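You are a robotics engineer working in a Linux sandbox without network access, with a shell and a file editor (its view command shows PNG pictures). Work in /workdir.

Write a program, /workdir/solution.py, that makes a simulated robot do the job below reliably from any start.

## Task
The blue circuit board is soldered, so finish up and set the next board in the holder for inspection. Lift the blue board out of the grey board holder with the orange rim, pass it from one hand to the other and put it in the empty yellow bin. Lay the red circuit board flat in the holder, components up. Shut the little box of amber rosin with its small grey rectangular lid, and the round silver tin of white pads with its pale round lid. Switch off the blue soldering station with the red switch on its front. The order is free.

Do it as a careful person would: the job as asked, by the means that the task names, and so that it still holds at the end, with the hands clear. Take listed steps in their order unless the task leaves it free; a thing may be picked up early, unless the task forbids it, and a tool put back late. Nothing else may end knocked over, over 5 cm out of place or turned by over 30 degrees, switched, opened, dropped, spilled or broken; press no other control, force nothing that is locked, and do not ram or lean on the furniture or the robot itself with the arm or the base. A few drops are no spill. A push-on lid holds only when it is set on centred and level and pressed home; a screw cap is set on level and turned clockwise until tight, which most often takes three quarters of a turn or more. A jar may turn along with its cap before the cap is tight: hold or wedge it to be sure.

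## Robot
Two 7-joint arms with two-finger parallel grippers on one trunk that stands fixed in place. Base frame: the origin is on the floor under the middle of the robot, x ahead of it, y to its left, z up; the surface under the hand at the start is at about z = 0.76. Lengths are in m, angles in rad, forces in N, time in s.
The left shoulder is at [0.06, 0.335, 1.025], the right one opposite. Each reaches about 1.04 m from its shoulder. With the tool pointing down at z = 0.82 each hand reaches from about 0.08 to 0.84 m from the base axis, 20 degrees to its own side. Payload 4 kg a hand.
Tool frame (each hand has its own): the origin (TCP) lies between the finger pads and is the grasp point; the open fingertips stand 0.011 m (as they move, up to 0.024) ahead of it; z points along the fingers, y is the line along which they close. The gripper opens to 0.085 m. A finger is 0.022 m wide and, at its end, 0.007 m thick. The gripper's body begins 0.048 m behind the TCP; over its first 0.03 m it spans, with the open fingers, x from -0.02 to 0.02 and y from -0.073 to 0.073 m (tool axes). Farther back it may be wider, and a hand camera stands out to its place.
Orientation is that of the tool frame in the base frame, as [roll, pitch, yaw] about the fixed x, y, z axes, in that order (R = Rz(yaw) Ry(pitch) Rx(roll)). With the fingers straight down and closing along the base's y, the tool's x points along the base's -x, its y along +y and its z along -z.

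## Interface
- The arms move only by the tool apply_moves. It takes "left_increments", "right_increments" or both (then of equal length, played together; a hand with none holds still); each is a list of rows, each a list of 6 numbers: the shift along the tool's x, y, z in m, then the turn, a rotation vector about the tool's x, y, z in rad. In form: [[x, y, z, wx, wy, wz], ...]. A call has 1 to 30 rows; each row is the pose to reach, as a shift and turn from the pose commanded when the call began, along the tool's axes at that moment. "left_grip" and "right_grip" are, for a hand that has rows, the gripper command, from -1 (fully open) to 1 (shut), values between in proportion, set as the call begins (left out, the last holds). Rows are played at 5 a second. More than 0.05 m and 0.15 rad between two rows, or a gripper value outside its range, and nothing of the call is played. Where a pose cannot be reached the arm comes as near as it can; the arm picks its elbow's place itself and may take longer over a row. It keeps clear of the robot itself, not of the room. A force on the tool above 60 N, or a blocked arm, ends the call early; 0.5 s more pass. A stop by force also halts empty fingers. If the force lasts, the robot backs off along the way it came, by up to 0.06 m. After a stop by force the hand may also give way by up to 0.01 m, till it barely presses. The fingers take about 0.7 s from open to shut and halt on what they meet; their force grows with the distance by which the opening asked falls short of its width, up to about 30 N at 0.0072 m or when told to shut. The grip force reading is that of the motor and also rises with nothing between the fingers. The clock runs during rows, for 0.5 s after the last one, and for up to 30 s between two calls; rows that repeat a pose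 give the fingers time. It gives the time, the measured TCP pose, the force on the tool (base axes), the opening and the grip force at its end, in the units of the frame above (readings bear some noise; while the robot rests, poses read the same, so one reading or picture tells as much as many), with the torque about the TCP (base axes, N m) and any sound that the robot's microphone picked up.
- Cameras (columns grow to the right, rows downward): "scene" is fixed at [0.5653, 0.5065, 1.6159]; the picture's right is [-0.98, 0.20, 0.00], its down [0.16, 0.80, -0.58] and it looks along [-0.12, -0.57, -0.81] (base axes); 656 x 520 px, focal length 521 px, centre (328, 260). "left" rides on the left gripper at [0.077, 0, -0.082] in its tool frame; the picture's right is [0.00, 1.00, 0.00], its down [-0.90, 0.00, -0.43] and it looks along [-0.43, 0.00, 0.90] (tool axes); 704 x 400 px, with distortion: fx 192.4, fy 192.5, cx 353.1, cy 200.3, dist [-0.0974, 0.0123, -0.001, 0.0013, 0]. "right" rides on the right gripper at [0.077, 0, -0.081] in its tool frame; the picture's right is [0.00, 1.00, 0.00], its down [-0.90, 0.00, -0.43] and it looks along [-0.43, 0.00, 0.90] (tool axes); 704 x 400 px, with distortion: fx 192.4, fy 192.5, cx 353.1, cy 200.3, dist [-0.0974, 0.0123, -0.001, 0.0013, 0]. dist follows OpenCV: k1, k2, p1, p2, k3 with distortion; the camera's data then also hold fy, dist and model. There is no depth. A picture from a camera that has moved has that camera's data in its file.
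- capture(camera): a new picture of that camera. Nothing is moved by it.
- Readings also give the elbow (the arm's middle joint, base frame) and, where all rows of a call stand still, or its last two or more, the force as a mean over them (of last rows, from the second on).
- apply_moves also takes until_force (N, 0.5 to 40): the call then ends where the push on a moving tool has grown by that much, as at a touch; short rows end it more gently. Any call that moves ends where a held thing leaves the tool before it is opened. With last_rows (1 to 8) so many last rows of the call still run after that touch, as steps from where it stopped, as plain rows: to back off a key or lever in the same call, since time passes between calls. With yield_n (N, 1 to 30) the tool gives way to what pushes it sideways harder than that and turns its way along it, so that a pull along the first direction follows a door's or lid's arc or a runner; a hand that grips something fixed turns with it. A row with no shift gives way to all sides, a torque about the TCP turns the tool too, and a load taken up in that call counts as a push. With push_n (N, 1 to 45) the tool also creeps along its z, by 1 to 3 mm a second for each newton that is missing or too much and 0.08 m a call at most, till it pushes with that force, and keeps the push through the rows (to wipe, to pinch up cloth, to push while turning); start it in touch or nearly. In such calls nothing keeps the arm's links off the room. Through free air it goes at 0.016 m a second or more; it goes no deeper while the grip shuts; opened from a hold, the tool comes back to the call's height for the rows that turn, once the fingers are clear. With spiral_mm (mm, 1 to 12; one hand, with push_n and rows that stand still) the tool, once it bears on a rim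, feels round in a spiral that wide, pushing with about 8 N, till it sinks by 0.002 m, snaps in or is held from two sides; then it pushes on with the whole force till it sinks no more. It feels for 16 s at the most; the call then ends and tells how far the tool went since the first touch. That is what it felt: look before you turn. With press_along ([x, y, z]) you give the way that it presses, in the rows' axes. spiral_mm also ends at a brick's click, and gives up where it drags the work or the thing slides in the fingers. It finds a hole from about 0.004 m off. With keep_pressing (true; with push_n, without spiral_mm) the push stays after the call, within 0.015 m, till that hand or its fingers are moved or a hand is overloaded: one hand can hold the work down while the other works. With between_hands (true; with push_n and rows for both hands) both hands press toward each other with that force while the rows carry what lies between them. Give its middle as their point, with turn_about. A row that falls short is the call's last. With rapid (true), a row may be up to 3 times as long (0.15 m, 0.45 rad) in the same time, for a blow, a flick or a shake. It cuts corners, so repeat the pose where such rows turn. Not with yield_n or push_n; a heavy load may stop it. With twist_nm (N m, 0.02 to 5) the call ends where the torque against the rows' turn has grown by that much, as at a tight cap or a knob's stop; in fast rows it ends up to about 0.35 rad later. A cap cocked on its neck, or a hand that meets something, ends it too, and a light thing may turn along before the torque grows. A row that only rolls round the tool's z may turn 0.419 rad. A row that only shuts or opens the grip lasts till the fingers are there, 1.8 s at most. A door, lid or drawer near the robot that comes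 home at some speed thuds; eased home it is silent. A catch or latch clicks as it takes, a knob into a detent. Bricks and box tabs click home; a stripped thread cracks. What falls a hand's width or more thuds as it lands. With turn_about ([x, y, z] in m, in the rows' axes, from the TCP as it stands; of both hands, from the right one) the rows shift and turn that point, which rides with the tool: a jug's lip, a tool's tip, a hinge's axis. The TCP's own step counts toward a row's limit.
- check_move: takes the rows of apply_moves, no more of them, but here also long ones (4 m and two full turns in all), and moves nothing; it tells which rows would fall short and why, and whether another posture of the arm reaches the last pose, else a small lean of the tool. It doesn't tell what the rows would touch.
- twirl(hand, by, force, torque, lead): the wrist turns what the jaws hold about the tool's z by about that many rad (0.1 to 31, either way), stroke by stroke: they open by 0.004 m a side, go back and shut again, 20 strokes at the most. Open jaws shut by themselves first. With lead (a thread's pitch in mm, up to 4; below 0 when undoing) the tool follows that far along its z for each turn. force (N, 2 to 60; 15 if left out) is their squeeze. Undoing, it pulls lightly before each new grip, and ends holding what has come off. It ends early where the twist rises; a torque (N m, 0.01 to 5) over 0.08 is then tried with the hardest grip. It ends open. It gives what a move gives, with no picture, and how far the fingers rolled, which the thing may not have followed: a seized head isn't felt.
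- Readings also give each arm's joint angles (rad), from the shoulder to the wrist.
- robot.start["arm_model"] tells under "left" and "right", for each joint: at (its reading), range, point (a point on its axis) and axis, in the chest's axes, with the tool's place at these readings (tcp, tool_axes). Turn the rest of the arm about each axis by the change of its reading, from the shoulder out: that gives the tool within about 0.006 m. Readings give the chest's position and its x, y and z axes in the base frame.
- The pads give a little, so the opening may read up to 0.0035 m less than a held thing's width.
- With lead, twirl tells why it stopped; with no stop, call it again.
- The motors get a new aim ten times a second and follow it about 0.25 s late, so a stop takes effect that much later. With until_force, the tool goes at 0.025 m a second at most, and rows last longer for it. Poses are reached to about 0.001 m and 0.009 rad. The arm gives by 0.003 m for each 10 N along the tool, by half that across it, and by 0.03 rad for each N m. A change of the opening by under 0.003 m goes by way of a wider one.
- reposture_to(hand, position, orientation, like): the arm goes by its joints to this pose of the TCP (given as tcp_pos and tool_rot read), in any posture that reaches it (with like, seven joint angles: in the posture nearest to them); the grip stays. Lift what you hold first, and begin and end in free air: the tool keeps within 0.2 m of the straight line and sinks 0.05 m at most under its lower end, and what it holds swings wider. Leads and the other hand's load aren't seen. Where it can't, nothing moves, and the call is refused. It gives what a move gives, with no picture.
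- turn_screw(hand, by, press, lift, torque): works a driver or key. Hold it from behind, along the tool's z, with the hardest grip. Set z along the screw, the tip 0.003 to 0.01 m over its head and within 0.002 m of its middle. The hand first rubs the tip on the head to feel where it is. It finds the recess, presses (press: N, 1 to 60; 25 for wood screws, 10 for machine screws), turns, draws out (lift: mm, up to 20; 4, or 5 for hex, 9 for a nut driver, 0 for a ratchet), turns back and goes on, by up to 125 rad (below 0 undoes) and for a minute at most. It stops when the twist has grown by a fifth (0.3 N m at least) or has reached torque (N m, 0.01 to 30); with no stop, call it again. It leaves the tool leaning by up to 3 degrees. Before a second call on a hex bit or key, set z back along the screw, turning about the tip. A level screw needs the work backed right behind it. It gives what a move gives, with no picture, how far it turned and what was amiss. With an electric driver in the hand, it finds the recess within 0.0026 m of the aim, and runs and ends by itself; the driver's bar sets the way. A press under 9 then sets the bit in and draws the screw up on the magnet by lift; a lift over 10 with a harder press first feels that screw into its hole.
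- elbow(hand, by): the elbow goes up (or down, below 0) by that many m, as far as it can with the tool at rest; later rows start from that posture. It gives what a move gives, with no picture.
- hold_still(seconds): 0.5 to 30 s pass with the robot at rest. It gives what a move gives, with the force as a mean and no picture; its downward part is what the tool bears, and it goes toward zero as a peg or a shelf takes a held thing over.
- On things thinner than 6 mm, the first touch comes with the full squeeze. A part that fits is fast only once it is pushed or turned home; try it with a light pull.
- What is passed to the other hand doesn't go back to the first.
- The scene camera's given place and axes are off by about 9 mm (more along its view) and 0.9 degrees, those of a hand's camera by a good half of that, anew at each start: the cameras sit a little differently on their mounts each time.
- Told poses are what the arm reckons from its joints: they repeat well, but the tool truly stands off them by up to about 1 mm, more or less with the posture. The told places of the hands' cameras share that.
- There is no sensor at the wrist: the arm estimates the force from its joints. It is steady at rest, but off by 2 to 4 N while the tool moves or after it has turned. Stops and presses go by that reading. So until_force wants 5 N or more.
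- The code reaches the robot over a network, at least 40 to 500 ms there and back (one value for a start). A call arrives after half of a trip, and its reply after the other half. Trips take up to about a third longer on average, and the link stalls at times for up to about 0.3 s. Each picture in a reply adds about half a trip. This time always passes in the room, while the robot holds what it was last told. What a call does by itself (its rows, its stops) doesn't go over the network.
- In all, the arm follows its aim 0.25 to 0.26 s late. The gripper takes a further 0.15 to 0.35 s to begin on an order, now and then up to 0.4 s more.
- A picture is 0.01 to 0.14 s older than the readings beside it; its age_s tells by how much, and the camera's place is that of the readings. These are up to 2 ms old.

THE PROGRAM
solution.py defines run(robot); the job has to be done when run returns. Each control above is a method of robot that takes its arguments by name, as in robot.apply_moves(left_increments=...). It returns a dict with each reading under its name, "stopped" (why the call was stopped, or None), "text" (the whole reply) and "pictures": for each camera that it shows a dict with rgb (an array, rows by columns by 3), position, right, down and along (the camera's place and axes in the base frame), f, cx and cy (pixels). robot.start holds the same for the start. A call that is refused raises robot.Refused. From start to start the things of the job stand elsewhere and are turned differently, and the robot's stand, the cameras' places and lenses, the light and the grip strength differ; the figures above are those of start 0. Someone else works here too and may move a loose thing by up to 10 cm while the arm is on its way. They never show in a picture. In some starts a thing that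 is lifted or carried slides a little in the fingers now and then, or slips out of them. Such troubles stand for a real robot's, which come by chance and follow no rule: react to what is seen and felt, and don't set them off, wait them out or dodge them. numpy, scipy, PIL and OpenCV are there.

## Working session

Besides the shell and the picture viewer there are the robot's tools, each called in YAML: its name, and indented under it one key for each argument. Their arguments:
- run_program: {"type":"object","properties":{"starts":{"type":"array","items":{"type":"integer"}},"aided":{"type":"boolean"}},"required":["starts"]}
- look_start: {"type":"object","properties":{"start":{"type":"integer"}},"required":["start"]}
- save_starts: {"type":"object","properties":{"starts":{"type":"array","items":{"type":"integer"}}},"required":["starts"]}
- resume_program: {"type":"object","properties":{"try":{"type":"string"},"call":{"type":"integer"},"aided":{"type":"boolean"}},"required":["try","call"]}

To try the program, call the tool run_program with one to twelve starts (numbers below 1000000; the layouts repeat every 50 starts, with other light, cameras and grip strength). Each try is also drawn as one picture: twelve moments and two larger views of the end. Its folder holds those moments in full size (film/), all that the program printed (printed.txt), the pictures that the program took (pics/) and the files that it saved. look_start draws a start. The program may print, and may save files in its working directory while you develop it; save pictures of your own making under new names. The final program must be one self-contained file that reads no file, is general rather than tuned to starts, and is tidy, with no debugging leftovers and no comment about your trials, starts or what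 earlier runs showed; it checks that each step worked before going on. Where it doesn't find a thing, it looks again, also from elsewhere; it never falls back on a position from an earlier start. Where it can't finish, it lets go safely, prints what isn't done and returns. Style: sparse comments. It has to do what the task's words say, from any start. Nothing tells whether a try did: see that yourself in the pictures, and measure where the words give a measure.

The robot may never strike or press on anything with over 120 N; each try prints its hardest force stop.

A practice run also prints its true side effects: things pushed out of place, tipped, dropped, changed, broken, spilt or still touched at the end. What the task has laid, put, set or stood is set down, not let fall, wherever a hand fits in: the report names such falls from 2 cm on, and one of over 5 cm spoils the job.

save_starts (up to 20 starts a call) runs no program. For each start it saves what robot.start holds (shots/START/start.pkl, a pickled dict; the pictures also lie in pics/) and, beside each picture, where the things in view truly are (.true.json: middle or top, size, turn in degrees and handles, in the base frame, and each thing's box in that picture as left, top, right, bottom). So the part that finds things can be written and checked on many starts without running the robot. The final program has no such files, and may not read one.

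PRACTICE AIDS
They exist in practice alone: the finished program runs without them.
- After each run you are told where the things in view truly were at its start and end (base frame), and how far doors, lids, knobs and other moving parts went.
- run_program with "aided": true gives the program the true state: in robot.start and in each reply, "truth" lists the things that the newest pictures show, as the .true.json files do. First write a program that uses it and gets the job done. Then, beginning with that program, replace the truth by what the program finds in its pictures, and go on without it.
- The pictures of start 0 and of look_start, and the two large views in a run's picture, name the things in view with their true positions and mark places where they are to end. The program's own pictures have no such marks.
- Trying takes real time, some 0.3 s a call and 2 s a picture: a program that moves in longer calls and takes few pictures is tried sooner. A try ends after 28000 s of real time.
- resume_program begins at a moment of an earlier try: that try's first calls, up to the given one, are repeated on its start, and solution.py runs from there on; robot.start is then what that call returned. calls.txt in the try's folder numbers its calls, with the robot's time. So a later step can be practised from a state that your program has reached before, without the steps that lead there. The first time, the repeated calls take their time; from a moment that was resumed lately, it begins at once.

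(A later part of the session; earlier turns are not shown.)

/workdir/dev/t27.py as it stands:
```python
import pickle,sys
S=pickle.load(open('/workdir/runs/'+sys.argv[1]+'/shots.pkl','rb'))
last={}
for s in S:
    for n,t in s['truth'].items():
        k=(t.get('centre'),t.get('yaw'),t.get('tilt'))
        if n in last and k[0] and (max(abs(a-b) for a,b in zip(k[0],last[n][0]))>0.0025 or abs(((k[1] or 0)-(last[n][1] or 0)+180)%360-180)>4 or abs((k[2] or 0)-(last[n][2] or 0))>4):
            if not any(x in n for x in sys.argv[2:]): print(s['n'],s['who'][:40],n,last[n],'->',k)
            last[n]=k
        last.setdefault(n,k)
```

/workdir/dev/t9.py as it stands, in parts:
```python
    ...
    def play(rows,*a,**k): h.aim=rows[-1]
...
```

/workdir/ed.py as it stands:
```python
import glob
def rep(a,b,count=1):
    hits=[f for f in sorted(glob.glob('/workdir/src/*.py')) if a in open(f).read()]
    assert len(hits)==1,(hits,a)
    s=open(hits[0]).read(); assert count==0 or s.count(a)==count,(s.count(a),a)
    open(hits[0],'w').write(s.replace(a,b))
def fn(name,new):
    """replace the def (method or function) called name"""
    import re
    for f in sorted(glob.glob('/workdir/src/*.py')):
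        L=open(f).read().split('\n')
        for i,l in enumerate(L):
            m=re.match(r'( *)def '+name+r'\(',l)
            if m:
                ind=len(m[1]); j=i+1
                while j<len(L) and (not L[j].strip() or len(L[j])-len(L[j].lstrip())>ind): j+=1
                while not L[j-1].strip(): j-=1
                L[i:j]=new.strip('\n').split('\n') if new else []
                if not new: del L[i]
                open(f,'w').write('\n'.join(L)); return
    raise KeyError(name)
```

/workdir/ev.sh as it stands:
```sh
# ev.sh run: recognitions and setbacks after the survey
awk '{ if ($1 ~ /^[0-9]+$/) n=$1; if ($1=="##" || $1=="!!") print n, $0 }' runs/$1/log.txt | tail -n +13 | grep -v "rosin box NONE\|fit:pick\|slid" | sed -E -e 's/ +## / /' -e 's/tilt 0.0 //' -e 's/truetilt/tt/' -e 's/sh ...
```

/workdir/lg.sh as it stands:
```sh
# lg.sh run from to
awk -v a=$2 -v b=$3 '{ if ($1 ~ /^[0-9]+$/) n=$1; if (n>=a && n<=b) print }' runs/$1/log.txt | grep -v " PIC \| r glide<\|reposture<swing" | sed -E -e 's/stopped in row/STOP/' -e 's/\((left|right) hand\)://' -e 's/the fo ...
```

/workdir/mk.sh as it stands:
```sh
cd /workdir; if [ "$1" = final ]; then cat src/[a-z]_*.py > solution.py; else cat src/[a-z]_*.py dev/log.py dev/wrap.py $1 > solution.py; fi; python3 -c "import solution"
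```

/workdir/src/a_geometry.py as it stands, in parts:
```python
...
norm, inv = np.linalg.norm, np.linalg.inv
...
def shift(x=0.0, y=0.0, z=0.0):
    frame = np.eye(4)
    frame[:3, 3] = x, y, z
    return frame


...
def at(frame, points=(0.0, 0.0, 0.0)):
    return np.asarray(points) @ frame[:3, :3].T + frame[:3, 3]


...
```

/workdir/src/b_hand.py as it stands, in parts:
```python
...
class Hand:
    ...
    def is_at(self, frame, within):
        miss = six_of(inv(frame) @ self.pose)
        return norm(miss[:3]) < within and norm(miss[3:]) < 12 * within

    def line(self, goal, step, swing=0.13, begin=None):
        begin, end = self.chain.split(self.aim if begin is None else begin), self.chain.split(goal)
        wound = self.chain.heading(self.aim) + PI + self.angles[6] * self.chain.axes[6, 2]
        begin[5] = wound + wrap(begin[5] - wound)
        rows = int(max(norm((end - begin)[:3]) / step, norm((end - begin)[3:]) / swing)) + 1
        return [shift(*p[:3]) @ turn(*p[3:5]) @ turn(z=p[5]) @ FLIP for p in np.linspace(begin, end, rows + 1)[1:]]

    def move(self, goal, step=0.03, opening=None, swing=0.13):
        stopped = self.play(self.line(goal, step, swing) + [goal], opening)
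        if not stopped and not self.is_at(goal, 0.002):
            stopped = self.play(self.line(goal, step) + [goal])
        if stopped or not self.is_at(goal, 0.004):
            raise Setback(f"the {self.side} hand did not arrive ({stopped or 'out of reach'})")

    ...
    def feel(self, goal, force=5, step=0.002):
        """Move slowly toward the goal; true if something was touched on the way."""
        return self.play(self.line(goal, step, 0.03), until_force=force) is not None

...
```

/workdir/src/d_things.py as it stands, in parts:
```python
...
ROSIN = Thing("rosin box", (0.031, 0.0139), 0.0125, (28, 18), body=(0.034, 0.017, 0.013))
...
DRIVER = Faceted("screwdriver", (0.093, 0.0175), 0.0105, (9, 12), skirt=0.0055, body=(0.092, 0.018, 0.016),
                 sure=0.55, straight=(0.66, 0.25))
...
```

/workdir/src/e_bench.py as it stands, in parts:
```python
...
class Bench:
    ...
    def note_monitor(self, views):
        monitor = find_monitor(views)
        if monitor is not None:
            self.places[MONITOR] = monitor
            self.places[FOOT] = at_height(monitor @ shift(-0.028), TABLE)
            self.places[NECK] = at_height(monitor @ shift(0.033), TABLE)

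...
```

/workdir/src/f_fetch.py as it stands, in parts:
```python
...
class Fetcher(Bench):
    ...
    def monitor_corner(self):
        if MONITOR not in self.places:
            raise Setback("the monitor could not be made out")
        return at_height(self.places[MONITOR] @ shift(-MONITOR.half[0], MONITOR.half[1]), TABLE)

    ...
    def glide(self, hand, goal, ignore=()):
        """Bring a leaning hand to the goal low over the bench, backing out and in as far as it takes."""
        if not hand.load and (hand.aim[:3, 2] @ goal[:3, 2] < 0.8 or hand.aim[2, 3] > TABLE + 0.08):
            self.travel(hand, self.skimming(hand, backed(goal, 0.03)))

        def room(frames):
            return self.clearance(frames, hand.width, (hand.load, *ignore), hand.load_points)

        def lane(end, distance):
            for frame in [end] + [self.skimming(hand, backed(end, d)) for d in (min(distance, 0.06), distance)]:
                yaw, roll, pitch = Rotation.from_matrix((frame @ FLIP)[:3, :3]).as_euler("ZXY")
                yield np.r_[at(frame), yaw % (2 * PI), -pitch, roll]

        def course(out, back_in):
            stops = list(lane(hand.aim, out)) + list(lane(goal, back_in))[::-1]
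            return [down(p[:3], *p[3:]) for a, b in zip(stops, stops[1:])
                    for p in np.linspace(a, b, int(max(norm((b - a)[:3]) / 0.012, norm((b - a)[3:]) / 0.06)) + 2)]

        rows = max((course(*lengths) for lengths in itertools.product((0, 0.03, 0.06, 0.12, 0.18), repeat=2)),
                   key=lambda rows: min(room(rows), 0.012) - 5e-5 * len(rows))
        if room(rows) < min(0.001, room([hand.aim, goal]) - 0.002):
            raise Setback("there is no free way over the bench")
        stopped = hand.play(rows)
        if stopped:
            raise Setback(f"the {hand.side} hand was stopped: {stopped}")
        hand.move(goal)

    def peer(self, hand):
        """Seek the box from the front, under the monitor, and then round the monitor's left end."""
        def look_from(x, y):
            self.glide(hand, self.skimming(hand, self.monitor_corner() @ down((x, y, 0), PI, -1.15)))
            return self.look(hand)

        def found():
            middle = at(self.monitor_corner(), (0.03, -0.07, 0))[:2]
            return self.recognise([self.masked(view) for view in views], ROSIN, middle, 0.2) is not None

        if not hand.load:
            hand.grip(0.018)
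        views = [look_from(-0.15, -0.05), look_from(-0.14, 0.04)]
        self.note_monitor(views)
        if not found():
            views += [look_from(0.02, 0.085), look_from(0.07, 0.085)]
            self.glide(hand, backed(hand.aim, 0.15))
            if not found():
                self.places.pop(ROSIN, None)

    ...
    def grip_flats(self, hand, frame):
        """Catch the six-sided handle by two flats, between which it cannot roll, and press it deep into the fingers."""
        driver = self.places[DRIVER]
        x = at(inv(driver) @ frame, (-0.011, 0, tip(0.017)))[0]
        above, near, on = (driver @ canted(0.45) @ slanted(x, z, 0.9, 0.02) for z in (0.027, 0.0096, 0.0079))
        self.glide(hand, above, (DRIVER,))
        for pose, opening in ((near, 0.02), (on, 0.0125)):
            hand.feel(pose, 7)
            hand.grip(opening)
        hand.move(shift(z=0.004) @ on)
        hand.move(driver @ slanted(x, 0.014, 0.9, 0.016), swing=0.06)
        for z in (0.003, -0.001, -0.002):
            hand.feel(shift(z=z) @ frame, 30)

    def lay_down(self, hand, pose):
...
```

```bash
cd /workdir && sed -i "s/if not any(x in n for x in sys.argv\[2:\])/if not any(x in n for x in sys.argv[2:]+['caddy screw','rechargeable','memory module','wire scrap','hard drive'])/" dev/t27.py; for s in 9 21 71 59; do echo == $s; sh ev.sh 035_start$s | grep -v "ashtray\|screwdriver [0-9]\|lid" | cut -c1-110; done; sh lg.sh 035_start71 163 167 170;  sh lg.sh 035_start71 395 399 170; sh lg.sh 035_start59 163 168 170
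```

```text
== 9
117 rec rosin box 847.2 -298.7 760.0 yaw 83.3 ERR 0.2 -0.7 0.5 yaw 0.3 tt 0 1.0
203 rec rosin box 857.4 -271.6 760.0 yaw 70.9 ERR 0.4 0.4 0.5 yaw -0.1 tt 0 1.0
228 rec rosin box 863.2 -203.9 760.0 yaw 82.5 ERR 0.2 0.1 0.5 yaw 0.5 tt 0 1.0
251 rec rosin box 862.4 -174.5 760.0 yaw 88.1 ERR 0.4 0.5 0.5 yaw 0.1 tt 0 1.0
265 rec rosin box 816.5 -210.0 760.0 yaw 165.0 ERR -3.5 8.0 0.5 yaw 32.0 tt 0 0.87
288 rec rosin box 814.2 -218.4 760.1 yaw 125.5 ERR 0.2 -0.4 0.6 yaw 0.5 tt 0 1.0
303 rec rosin box 809.5 -206.2 760.0 yaw 133.5 ERR 0.5 0.8 0.5 yaw -0.5 tt 0 1.0
318 rec rosin box 807.2 -202.0 760.0 yaw 136.7 ERR 1.2 1.0 0.5 yaw -0.3 tt 0 1.0
333 rec rosin box 806.3 -201.5 760.0 yaw 137.7 ERR 0.3 1.5 0.5 yaw 0.7 tt 0 1.0
333 !! shut the rosin box: the rosin box did not follow the screwdriver
358 rec rosin box 806.6 -201.6 760.0 yaw 136.9 ERR 0.6 1.4 0.5 yaw -0.1 tt 0 1.0
410 rec rosin box 782.8 -135.7 760.0 yaw 158.5 ERR -0.2 1.3 0.5 yaw -1.5 tt 0 1.0
424 rec rosin box 734.7 -170.1 760.0 yaw 127.3 ERR 0.7 0.9 0.5 yaw 0.3 tt 0 1.0
435 rec rosin box 734.6 -170.1 760.0 yaw 127.1 ERR 0.6 0.9 0.5 yaw 0.1 tt 0 1.0
439 rec rosin box 734.4 -170.1 760.0 yaw 127.0 ERR 0.4 0.9 0.5 yaw -0.0 tt 0 1.0
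473 fit:confirm rosin box 657.4 -205.9 760.0 yaw 93.4 ERR 0.4 0.1 0.5 yaw 0.4 tt 0 1.0
== 21
103 rec rosin box 840.6 -307.3 760.0 yaw 154.3 ERR 0.6 -0.3 0.5 yaw 0.3 tt 0 0.91
189 rec rosin box 850.4 -278.4 760.0 yaw 158.5 ERR 0.4 0.6 0.5 yaw 0.5 tt 0 0.94
212 rec rosin box 857.4 -218.0 759.9 yaw 172.6 ERR 0.4 0.0 0.4 yaw -0.4 tt 0 1.0
235 rec rosin box 858.1 -187.7 760.0 yaw -1.8 ERR 0.1 0.3 0.5 yaw 0.2 tt 0 0.99
249 rec rosin box 812.8 -213.4 760.0 yaw 32.0 ERR 1.8 12.6 0.5 yaw -7.0 tt 0 0.97
264 rec rosin box 813.2 -213.8 760.0 yaw -154.9 ERR 2.2 12.2 0.5 yaw -13.9 tt 0 0.88
264 !! shut the rosin box: the rosin box did not follow the screwdriver
289 rec rosin box 814.6 -219.9 760.0 yaw 176.6 ERR 3.6 6.1 0.5 yaw -42.4 tt 0 0.88
341 rec rosin box 787.6 -156.4 759.9 yaw 128.9 ERR -0.4 0.6 0.4 yaw -1.1 tt 0 1.0
355 rec rosin box 738.3 -189.3 760.0 yaw 123.6 ERR -0.7 0.7 0.5 yaw -0.4 tt 0 0.99
377 rec rosin box 738.6 -189.7 759.9 yaw 124.3 ERR -0.4 0.3 0.4 yaw 0.3 tt 0 1.0
381 rec rosin box 738.7 -189.5 759.9 yaw 123.7 ERR -0.3 0.5 0.4 yaw -0.3 tt 0 1.0
418 fit:confirm rosin box 635.0 -214.8 759.9 yaw 179.7 ERR 0.0 1.2 0.4 yaw -0.3 tt 0 1.0
== 71
103 rec rosin box 840.2 -307.9 760.0 yaw 153.8 ERR 0.2 -0.9 0.5 yaw -0.2 tt 0 1.0
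166 !! shut the rosin box: the right hand did not arrive (out of reach)
198 rec rosin box 840.4 -308.7 760.0 yaw 154.2 ERR 0.4 -1.7 0.5 yaw 0.2 tt 0 1.0
259 rec rosin box 850.6 -280.9 760.0 yaw 157.4 ERR -0.4 -1.9 0.5 yaw -0.6 tt 0 1.0
284 rec rosin box 860.2 -222.4 760.2 yaw 171.9 ERR 0.2 -2.4 0.7 yaw -0.1 tt 0 1.0
307 rec rosin box 857.4 -180.3 760.2 yaw 3.0 ERR 0.4 -1.3 0.7 yaw -0.0 tt 0 1.0
321 rec rosin box 812.7 -207.1 760.0 yaw 36.4 ERR 2.7 10.9 0.5 yaw -5.6 tt 0 1.0
336 rec rosin box 810.4 -206.2 760.1 yaw 40.2 ERR 2.4 10.8 0.6 yaw -0.8 tt 0 0.98
336 !! shut the rosin box: the rosin box did not follow the screwdriver
361 rec rosin box 810.4 -215.6 760.0 yaw 135.5 ERR 2.4 1.4 0.5 yaw 4.5 tt 0 1.0
398 !! shut the rosin box: the right hand did not arrive (out of reach)
422 rec rosin box 810.5 -203.9 760.0 yaw 35.4 ERR 2.5 13.1 0.5 yaw -5.6 tt 0 0.98
476 rec rosin box 801.1 -212.5 760.1 yaw 131.0 ERR 1.1 -0.5 0.6 yaw 2.0 tt 0 1.0
491 rec rosin box 785.6 -144.3 760.0 yaw 105.7 ERR 1.6 -0.3 0.5 yaw -0.3 tt 0 1.0
505 rec rosin box 737.5 -179.0 760.0 yaw 123.9 ERR 0.5 -1.0 0.5 yaw -0.1 tt 0 1.0
527 rec rosin box 737.2 -178.7 760.0 yaw 124.2 ERR 0.2 -0.7 0.5 yaw 0.2 tt 0 1.0
531 rec rosin box 736.7 -178.7 760.0 yaw 124.0 ERR -0.3 -0.7 0.5 yaw -0.0 tt 0 1.0
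575 fit:confirm rosin box 640.0 -215.1 759.9 yaw 92.4 ERR 0.0 -0.1 0.4 yaw 0.4 tt 0 1.0
== 59
103 rec rosin box 844.2 -298.4 759.9 yaw 82.5 ERR -2.8 -0.4 0.4 yaw -0.5 tt 0 1.0
166 !! shut the rosin box: the right hand did not arrive (out of reach)
167 !! shut the rosin box: the right hand was stopped: stopped in row 5 (right hand): the held thing left the 
208 rec rosin box 844.2 -295.8 759.9 yaw 82.6 ERR -2.8 2.2 0.4 yaw -0.4 tt 0 1.0
245 !! shut the rosin box: the right hand did not arrive (out of reach)
277 rec rosin box 844.2 -298.4 760.0 yaw 82.5 ERR -2.8 -0.4 0.5 yaw -0.5 tt 0 1.0
337 rec rosin box 855.6 -260.7 759.9 yaw 74.2 ERR -2.4 2.3 0.4 yaw 0.2 tt 0 0.94
360 rec rosin box 859.0 -192.1 759.9 yaw 85.6 ERR -3.0 1.9 0.4 yaw 0.6 tt 0 1.0
383 rec rosin box 835.7 -216.0 759.9 yaw 126.9 ERR -2.3 2.0 0.4 yaw -0.1 tt 0 0.97
406 rec rosin box 827.3 -162.9 759.8 yaw 106.5 ERR -2.7 1.1 0.3 yaw 0.5 tt 0 1.0
420 rec rosin box 777.4 -201.8 759.8 yaw 129.2 ERR -3.6 2.2 0.3 yaw 0.2 tt 0 1.0
435 rec rosin box 756.4 -136.3 759.8 yaw 111.4 ERR -3.6 0.7 0.3 yaw 0.4 tt 0 1.0
458 rec rosin box 757.8 -137.9 760.0 yaw 111.4 ERR -2.2 -0.9 0.5 yaw 0.4 tt 0 1.0
462 rec rosin box 757.5 -137.5 760.0 yaw 110.8 ERR -2.5 -0.5 0.5 yaw -0.2 tt 0 1.0
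498 fit:confirm rosin box 652.9 -206.2 760.0 yaw -179.6 ERR -2.1 -0.2 0.5 yaw 0.4 tt 0 1.0
163 319s r feel<grip_flats<scoop 622.6 28.6 781.8 | -1.16 1.43 F 1.7 0.8 16.6 w 15.7 q -0.4 1.6 -1.2 1.5 0.0 0.3 1.7
164 321s r grip<scoop<borrow_driver 622.4 28.6 781.0 | -1.15 1.43 F 1.2 0.6 15.3 w 15.7 q -0.4 1.6 -1.1 1.5 0.0 0.3 1.7
165 322s r move<scoop<borrow_driver 618.4 16.9 781.6 | -3.13 -1.15 1.42 F 2.9 1.6 5.2 w 15.7 q -0.4 1.6 -1.1 1.5 0.0 0.3 1.7
166 324s r move<scoop<borrow_driver 621.0 15.2 784.8 | -3.12 -1.14 1.42 F 2.4 -1.1 -3.4 w 15.7 q -0.4 1.6 -1.1 1.5 0.0 0.4 1.6
!! shut the rosin box: the right hand did not arrive (out of reach)
395 829s r feel<grip_flats<scoop 626.6 43.8 782.2 | 3.13 -1.06 1.50 F 1.5 -0.7 16.6 w 15.7 q -0.3 1.5 -1.1 1.4 0.0 0.4 1.6
396 831s r grip<scoop<borrow_driver 626.6 43.7 781.8 | -1.05 1.48 F 0.7 -0.6 17.0 w 15.7 q -0.3 1.5 -1.1 1.4 0.0 0.4 1.6
397 832s r move<scoop<borrow_driver 623.6 32.4 782.2 | -3.13 -1.05 1.48 F 1.1 1.3 6.6 w 15.7 q -0.3 1.5 -1.1 1.4 0.0 0.4 1.6
398 834s r move<scoop<borrow_driver 624.3 30.7 784.7 | -1.03 1.50 F 1.9 -0.5 0.5 w 15.7 q -0.3 1.5 -1.1 1.4 0.0 0.4 1.6
!! shut the rosin box: the right hand did not arrive (out of reach)
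163 328s r feel<grip_flats<scoop 619.1 31.7 788.4 | 3.13 -1.16 1.44 F -2.6 -1.3 25.4 w 15.3 q -0.4 1.6 -1.1 1.5 0.0 0.3 1.7
164 330s r grip<scoop<borrow_driver 619.3 31.6 788.2 | 3.13 -1.17 1.44 F -0.6 -0.8 25.5 w 15.3 q -0.4 1.6 -1.2 1.5 0.0 0.3 1.7
165 332s r move<scoop<borrow_driver 616.8 21.3 789.4 | -1.16 1.43 F 1.7 3.0 12.8 w 13.9 q -0.4 1.6 -1.1 1.5 0.0 0.3 1.7
166 333s r move<scoop<borrow_driver 617.1 18.5 792.1 | -3.13 -1.16 1.42 F 0.1 0.0 7.7 w 11.2 q -0.4 1.5 -1.1 1.5 0.0 0.3 1.7
!! shut the rosin box: the right hand did not arrive (out of reach)
!! shut the rosin box: the right hand was stopped: STOP 5  the held thing left the tool; the commanded pose is now the measured one
```

```bash
cd /workdir && sh lg.sh 035_start59 145 164 150; python3 dev/t27.py 035_start59 rosin ashtray | cut -c1-170 | head -5; sh lg.sh 035_start59 226 245 150; cat pic.py; python3 pic.py 035_start71 318 321
```

```text
145 296s r move<glide<scoop 559.1 -62.2 808.9 | -1.15 1.44 F -0.1 -2.9 -0.9 w 85.3 q -0.7 1.5 -1.2 1.8 0.1 0.3 1.6
146 298s r grip<scoop<borrow_driver 559.1 -62.2 808.9 | -1.15 1.44 F -0.6 -2.8 -0.8 w 28.6 q -0.7 1.5 -1.2 1.8 0.1 0.3 1.6
  ## rec screwdriver 625.9 78.2 760.1 yaw 82.4 tilt 0.0 ERR -7.1 -31.8 0.1 yaw 0.4 tt 0 shares [0.75, 0.42, 0.41, 0.08, 0.3]
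149 304s r move<glide<scoop 612.3 -19.8 809.5 | -1.15 1.44 F -0.3 -3.4 0.3 w 28.6 q -0.5 1.5 -1.2 1.6 0.1 0.4 1.6
150 305s r grip<scoop<borrow_driver 612.3 -19.8 809.6 | -1.15 1.44 F -0.3 -3.4 0.3 w 28.6 q -0.5 1.5 -1.2 1.6 0.1 0.4 1.6
  ## rec screwdriver 625.2 79.0 760.1 yaw 82.0 tilt 0.0 ERR -7.8 -31.0 0.1 yaw -0.0 tt 0 shares [0.9, 0.42, 0.31, 0.38, 0.45]
152 307s r grip<scoop<borrow_driver 612.3 -19.8 809.5 | -1.15 1.44 F -0.3 -3.0 -0.3 w 28.6 q -0.5 1.5 -1.2 1.6 0.1 0.4 1.6
154 312s r move<glide<grip_flats 600.3 38.6 806.5 | 2.48 -0.78 1.94 F -1.0 -1.5 0.8 w 28.6 q -0.2 1.2 -0.9 1.8 0.1 -0.2 1.6
155 315s r feel<grip_flats<scoop 608.0 37.1 790.7 | 2.48 -0.78 1.94 F 1.4 0.1 -0.2 w 28.6 q -0.2 1.3 -0.9 1.8 0.1 -0.2 1.6
156 317s r grip<grip_flats<scoop 607.8 37.2 790.7 | 2.48 -0.78 1.94 F 1.6 0.0 -0.6 w 20.4 q -0.2 1.3 -0.9 1.8 0.1 -0.2 1.6
157 318s r feel<grip_flats<scoop 609.0 37.2 789.6 | 2.48 -0.78 1.94 F 0.2 -0.2 0.7 w 20.4 q -0.2 1.3 -0.9 1.8 0.1 -0.2 1.6
158 319s r grip<grip_flats<scoop 608.9 37.2 789.6 | 2.48 -0.78 1.94 F -0.5 -0.1 0.5 w 15.6 q -0.2 1.3 -0.9 1.8 0.1 -0.2 1.6
159 320s r move<grip_flats<scoop 608.5 37.3 793.5 | 2.48 -0.78 1.94 F -1.1 -0.2 0.3 w 15.6 q -0.2 1.2 -0.9 1.8 0.1 -0.2 1.6
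160 323s r move<grip_flats<scoop 619.1 35.9 798.2 | -0.90 1.44 F -0.6 0.2 -1.3 w 13.9 q -0.2 1.3 -0.9 1.5 -0.1 0.4 1.4
161 324s r feel<grip_flats<scoop 618.7 35.6 796.3 | -0.92 1.42 F 0.1 1.0 0.6 w 12.9 q -0.3 1.3 -0.9 1.5 -0.1 0.3 1.5 STOP 3  the held thing left the t
162 327s r feel<grip_flats<scoop 618.8 31.5 789.2 | 3.12 -1.16 1.45 F -0.7 -0.7 13.8 w 14.3 q -0.4 1.6 -1.1 1.5 0.0 0.3 1.7
163 328s r feel<grip_flats<scoop 619.1 31.7 788.4 | 3.13 -1.16 1.44 F -2.6 -1.3 25.4 w 15.3 q -0.4 1.6 -1.1 1.5 0.0 0.3 1.7
164 330s r grip<scoop<borrow_driver 619.3 31.6 788.2 | 3.13 -1.17 1.44 F -0.6 -0.8 25.5 w 15.3 q -0.4 1.6 -1.2 1.5 0.0 0.3 1.7
171 look<scoop<borrow_driver<return_driver<f cross screwdriver ([0.633, 0.11, 0.768], 82.0, 0) -> ([0.628, 0.096, 0.768], 82.0, 0)
197 look<look_from<peer<shut_rosin cross screwdriver ([0.628, 0.096, 0.768], 82.0, 0) -> ([0.631, 0.108, 0.768], 82.0, 0)
266 look<look_from<peer<shut_rosin cross screwdriver ([0.631, 0.108, 0.768], 82.0, 0) -> ([0.628, 0.108, 0.768], 84.0, 0)
326 look<look_from<peer<rake<fetch_rosin cross screwdriver ([0.628, 0.108, 0.768], 84.0, 0) -> ([0.678, -0.165, 0.796], -5.0, 30)
329 look<look_from<peer<rake<fetch_rosin cross screwdriver ([0.678, -0.165, 0.796], -5.0, 30) -> ([0.695, -0.075, 0.796], -5.0, 30)
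  ## rec screwdriver 623.8 76.2 760.1 yaw 82.3 tilt 0.0 ERR -7.2 -31.8 0.1 yaw 0.3 tt 0 shares [0.79, 0.41, 0.38, 0.26, 0.34]
228 460s r move<glide<scoop 610.9 -20.7 809.1 | -1.15 1.43 F -0.4 -0.2 -0.5 w 28.6 q -0.5 1.5 -1.2 1.6 0.1 0.4 1.6
229 462s r grip<scoop<borrow_driver 610.9 -20.7 809.1 | -1.15 1.43 F -0.5 0.0 -0.4 w 28.6 q -0.5 1.5 -1.2 1.6 0.1 0.4 1.6
  ## rec screwdriver 623.6 77.6 760.1 yaw 82.4 tilt 0.0 ERR -7.4 -30.4 0.1 yaw 0.4 tt 0 shares [0.92, 0.34, 0.33, 0.12, 0.41]
231 464s r grip<scoop<borrow_driver 610.9 -20.7 809.1 | -3.13 -1.15 1.43 F -0.5 -0.5 -0.3 w 28.6 q -0.5 1.5 -1.2 1.6 0.1 0.4 1.6
233 469s r move<glide<grip_flats 599.9 37.5 806.8 | 2.48 -0.79 1.94 F 2.6 0.7 0.0 w 28.6 q -0.2 1.2 -0.9 1.8 0.1 -0.2 1.6
234 472s r feel<grip_flats<scoop 607.1 36.6 791.0 | 2.48 -0.79 1.94 F -2.3 -0.5 1.7 w 28.6 q -0.2 1.3 -0.9 1.8 0.1 -0.2 1.6
235 473s r grip<grip_flats<scoop 607.1 36.5 790.9 | 2.48 -0.79 1.94 F -2.3 -0.3 2.1 w 19.7 q -0.2 1.3 -0.9 1.8 0.1 -0.2 1.6
236 474s r feel<grip_flats<scoop 607.9 36.8 789.7 | 2.48 -0.79 1.94 F 0.0 0.1 -0.7 w 19.7 q -0.2 1.3 -0.9 1.8 0.1 -0.2 1.6
237 476s r grip<grip_flats<scoop 607.7 36.7 789.6 | 2.48 -0.79 1.94 F 0.3 0.7 -0.6 w 15.6 q -0.2 1.3 -0.9 1.8 0.1 -0.2 1.6
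238 477s r move<grip_flats<scoop 607.8 36.7 793.5 | 2.48 -0.79 1.94 F 0.1 -0.2 -2.5 w 15.6 q -0.2 1.3 -0.9 1.8 0.1 -0.2 1.6
239 479s r move<grip_flats<scoop 617.9 35.4 798.1 | -0.90 1.44 F 1.5 -0.3 -3.4 w 15.6 q -0.2 1.3 -0.9 1.5 -0.0 0.4 1.4
240 482s r feel<grip_flats<scoop 617.8 30.6 790.0 | 3.13 -1.16 1.45 F -0.7 0.9 9.0 w 15.6 q -0.4 1.6 -1.2 1.5 0.0 0.3 1.6
241 484s r feel<grip_flats<scoop 618.4 29.7 784.7 | 3.13 -1.15 1.44 F -0.5 0.2 15.8 w 15.6 q -0.4 1.6 -1.2 1.5 0.0 0.3 1.6
242 485s r feel<grip_flats<scoop 618.3 28.8 780.7 | -1.16 1.44 F -0.4 1.1 15.7 w 15.6 q -0.4 1.6 -1.2 1.5 0.1 0.3 1.6
243 487s r grip<scoop<borrow_driver 618.0 28.6 780.7 | -1.15 1.44 F 0.5 1.1 15.5 w 15.6 q -0.4 1.6 -1.2 1.5 0.0 0.3 1.6
244 489s r move<scoop<borrow_driver 614.5 16.5 781.1 | -3.12 -1.15 1.42 F -0.5 3.1 3.2 w 15.6 q -0.4 1.6 -1.1 1.5 0.1 0.3 1.6
245 490s r move<scoop<borrow_driver 615.0 16.9 783.4 | -3.13 -1.14 1.43 F 0.1 -0.2 -1.3 w 15.6 q -0.4 1.6 -1.1 1.5 0.0 0.3 1.6
!! shut the rosin box: the right hand did not arrive (out of reach)
exec(open('/workdir/dev/off.py').read())
S={s['n']:s for s in pickle.load(open(f'/workdir/runs/{sys.argv[1]}/shots.pkl','rb'))}
g=lambda im:255*(np.clip(im,0,255)/255)**.65
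show([g(cv2.imdecode(S[int(n)]['rgb'],1)) if n[0]!='f' else cv2.resize(cv2.imread(glob.glob(f'/workdir/runs/{sys.argv[1]}/film/{int(n[1:]):02d}_*')[0])[...,::-1],(600,450)) for n in sys.argv[2:]],2,'a')
```

View /workdir/v/a.png

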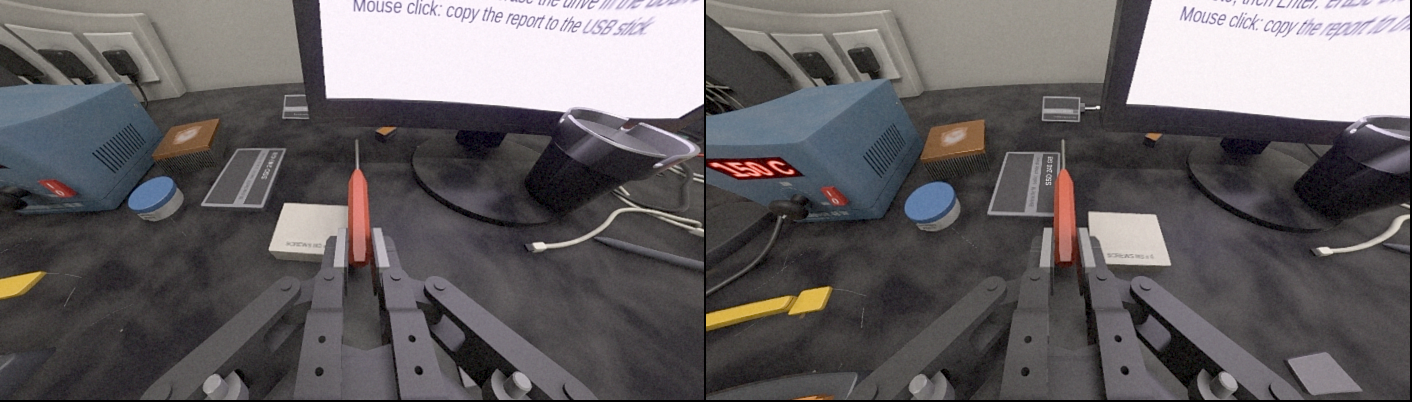

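```bash
cd /workdir && python3 - <<'E'
from ed import *
rep('''        stopped = self.play(self.line(goal, step, swing) + [goal], opening)
        if not stopped and not self.is_at(goal, 0.002):
            stopped = self.play(self.line(goal, step) + [goal])
''','''        stopped = self.play(self.line(goal, step, swing) + [goal], opening)
        for within in (0.002, 0.004):
            if not stopped and not self.is_at(goal, within):
                stopped = self.play(self.line(goal, step) + [goal])
''')
rep('''        self.note_monitor(views)
        if not found():
''','''        self.note_monitor(views)
        if not found() or at(inv(self.monitor_corner()) @ self.places[ROSIN])[0] > 0.045:
''')
rep('''        stopped = hand.play(rows)
''','''        free = [hand.load is DRIVER and room([shift(z=0.016) @ row]) > 0.012 for row in rows[1:-1]]
        lifts = 0.004 * np.minimum(ndimage.distance_transform_edt([False, *free, False]), 4)
        stopped = hand.play([shift(z=lift) @ row for lift, row in zip(lifts, rows)])
''')
rep('''            hand.feel(shift(z=z) @ frame, 30)
''','''            if hand.feel(shift(z=z) @ frame, 30):
                break
''')
rep('''low over the bench, backing out and in as far as it takes."""''','''low over the bench, backing out and in as far as it takes.

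        The screwdriver's tip sweeps wide, so it goes higher wherever the monitor allows.
        """''')
E
sh mk.sh; python3 dev/t9.py .08 .1 | tail -8; sh lg.sh 035_start9 290 333 150 | grep -v glide
```

```text
    yaw 32 over 28 slant 0.22 -> [-0.012 -0.019] tip [ 0.017 -0.013] head 27 tilt 0.85 open 29 w 17 4.5s
21 [ 0.101 -0.183] None | driver True 0.5s
    yaw -14 over 10 slant 0.19 -> [ 0.112 -0.139] tip [ 0.119 -0.151] None 7.6s
    yaw 3 over 23 slant 0.15 -> [ 0.109 -0.079] tip [ 0.132 -0.088] None 6.7s
    yaw -46 over 23 slant 0.11 -> [ 0.077 -0.11 ] tip [ 0.1  -0.12] None 6.6s
    yaw 11 over 28 slant 0.22 -> [ 0.065 -0.052] tip [ 0.094 -0.056] None 4.9s
    yaw -49 over 28 slant 0.15 -> [ 0.031 -0.081] tip [ 0.057 -0.096] None 5.8s
    yaw 26 over 28 slant 0.22 -> [ 0.005 -0.027] tip [ 0.034 -0.024] head 15 tilt 0.95 open 32 w 17 4.4s
292 644s r move<rake<fetch_rosin 694.0 -262.3 805.7 | -1.12 0.23 F 0.2 -0.9 -1.6 w 15.5 q -0.2 1.0 -0.3 2.1 0.1 -1.1 0.3
293 645s r move<rake<fetch_rosin 695.3 -270.2 805.8 | -1.12 0.23 F -0.5 -0.2 -1.0 w 15.5 q -0.2 1.0 -0.3 2.1 0.2 -1.0 0.3
294 647s r move<rake<fetch_rosin 705.8 -267.8 808.6 | -0.92 0.23 F -0.4 1.6 -1.2 w 15.5 q -0.2 0.9 -0.3 2.0 0.1 -0.6 0.3
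295 652s r move<rake<fetch_rosin 689.2 -196.2 808.7 | -0.92 0.23 F 0.9 0.1 -1.4 w 15.5 q 0.0 0.9 -0.3 2.0 -0.1 -0.7 0.3
296 654s r move<rake<fetch_rosin 692.5 -209.4 808.8 | -0.92 0.23 F 0.2 0.7 -1.6 w 15.5 q -0.0 0.9 -0.3 2.0 -0.1 -0.7 0.3
297 656s r move<rake<fetch_rosin 661.3 -216.2 805.6 | -3.13 -1.12 0.22 F 0.6 -0.5 -1.0 w 15.5 q -0.1 1.0 -0.3 2.2 0.0 -1.2 0.3
  ## rec rosin box 809.5 -206.2 760.0 yaw 133.5 tilt 0.0 ERR 0.5 0.8 0.5 yaw -0.5 tt 0 shares [1.0, 0.9, 0.36]
307 680s r move<rake<fetch_rosin 690.8 -255.8 805.1 | -1.13 0.28 F 1.2 -1.1 -0.2 w 15.5 q -0.2 1.0 -0.2 2.1 0.2 -1.1 0.2
308 682s r move<rake<fetch_rosin 693.4 -264.3 804.9 | -1.13 0.28 F 0.9 1.0 -0.8 w 15.5 q -0.2 1.0 -0.2 2.1 0.3 -1.0 0.2
309 684s r move<rake<fetch_rosin 702.8 -260.7 808.6 | -0.92 0.27 F 1.2 0.2 -1.3 w 15.5 q -0.2 0.9 -0.2 2.0 0.2 -0.6 0.2
310 688s r move<rake<fetch_rosin 683.5 -190.4 808.9 | -0.92 0.27 F 1.2 -0.1 -1.2 w 15.5 q 0.0 0.9 -0.2 2.0 -0.0 -0.7 0.2
311 690s r move<rake<fetch_rosin 686.9 -203.6 809.0 | -0.92 0.27 F 1.1 0.0 -0.3 w 15.5 q 0.0 0.9 -0.2 2.0 0.0 -0.7 0.2
312 692s r move<rake<fetch_rosin 657.0 -212.1 805.0 | 3.13 -1.13 0.28 F 0.0 0.4 1.0 w 15.5 q -0.0 1.0 -0.2 2.2 0.1 -1.2 0.2
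  ## rec rosin box 807.2 -202.0 760.0 yaw 136.7 tilt 0.0 ERR 1.2 1.0 0.5 yaw -0.3 tt 0 shares [1.0, 0.22]
322 716s r move<rake<fetch_rosin 691.7 -256.9 805.2 | 3.13 -1.13 0.33 F 1.2 1.4 -0.3 w 15.5 q -0.2 1.0 -0.1 2.1 0.3 -1.1 0.1
323 718s r move<rake<fetch_rosin 693.7 -265.1 805.3 | 3.13 -1.13 0.33 F 1.8 0.7 -0.5 w 15.5 q -0.2 1.0 -0.1 2.1 0.4 -1.0 0.1
324 720s r move<rake<fetch_rosin 703.6 -262.0 809.0 | 3.13 -0.93 0.33 F 0.9 0.1 -0.7 w 15.5 q -0.1 0.9 -0.2 2.0 0.4 -0.6 0.0
325 724s r move<rake<fetch_rosin 680.3 -191.9 808.4 | 3.13 -0.93 0.33 F 1.1 0.5 -0.7 w 15.5 q 0.1 0.9 -0.1 2.1 0.1 -0.7 0.1
326 727s r move<rake<fetch_rosin 684.9 -204.9 809.1 | -0.93 0.33 F 0.8 -0.1 -1.0 w 15.5 q 0.0 0.9 -0.1 2.0 0.2 -0.7 0.1
327 729s r move<rake<fetch_rosin 655.3 -215.0 806.5 | -1.13 0.32 F -0.6 0.5 0.4 w 15.5 q -0.0 1.0 -0.1 2.2 0.2 -1.2 0.1
  ## rec rosin box 806.3 -201.5 760.0 yaw 137.7 tilt 0.0 ERR 0.3 1.5 0.5 yaw 0.7 tt 0 shares [1.0, 0.32]
!! shut the rosin box: the rosin box did not follow the screwdriver
```

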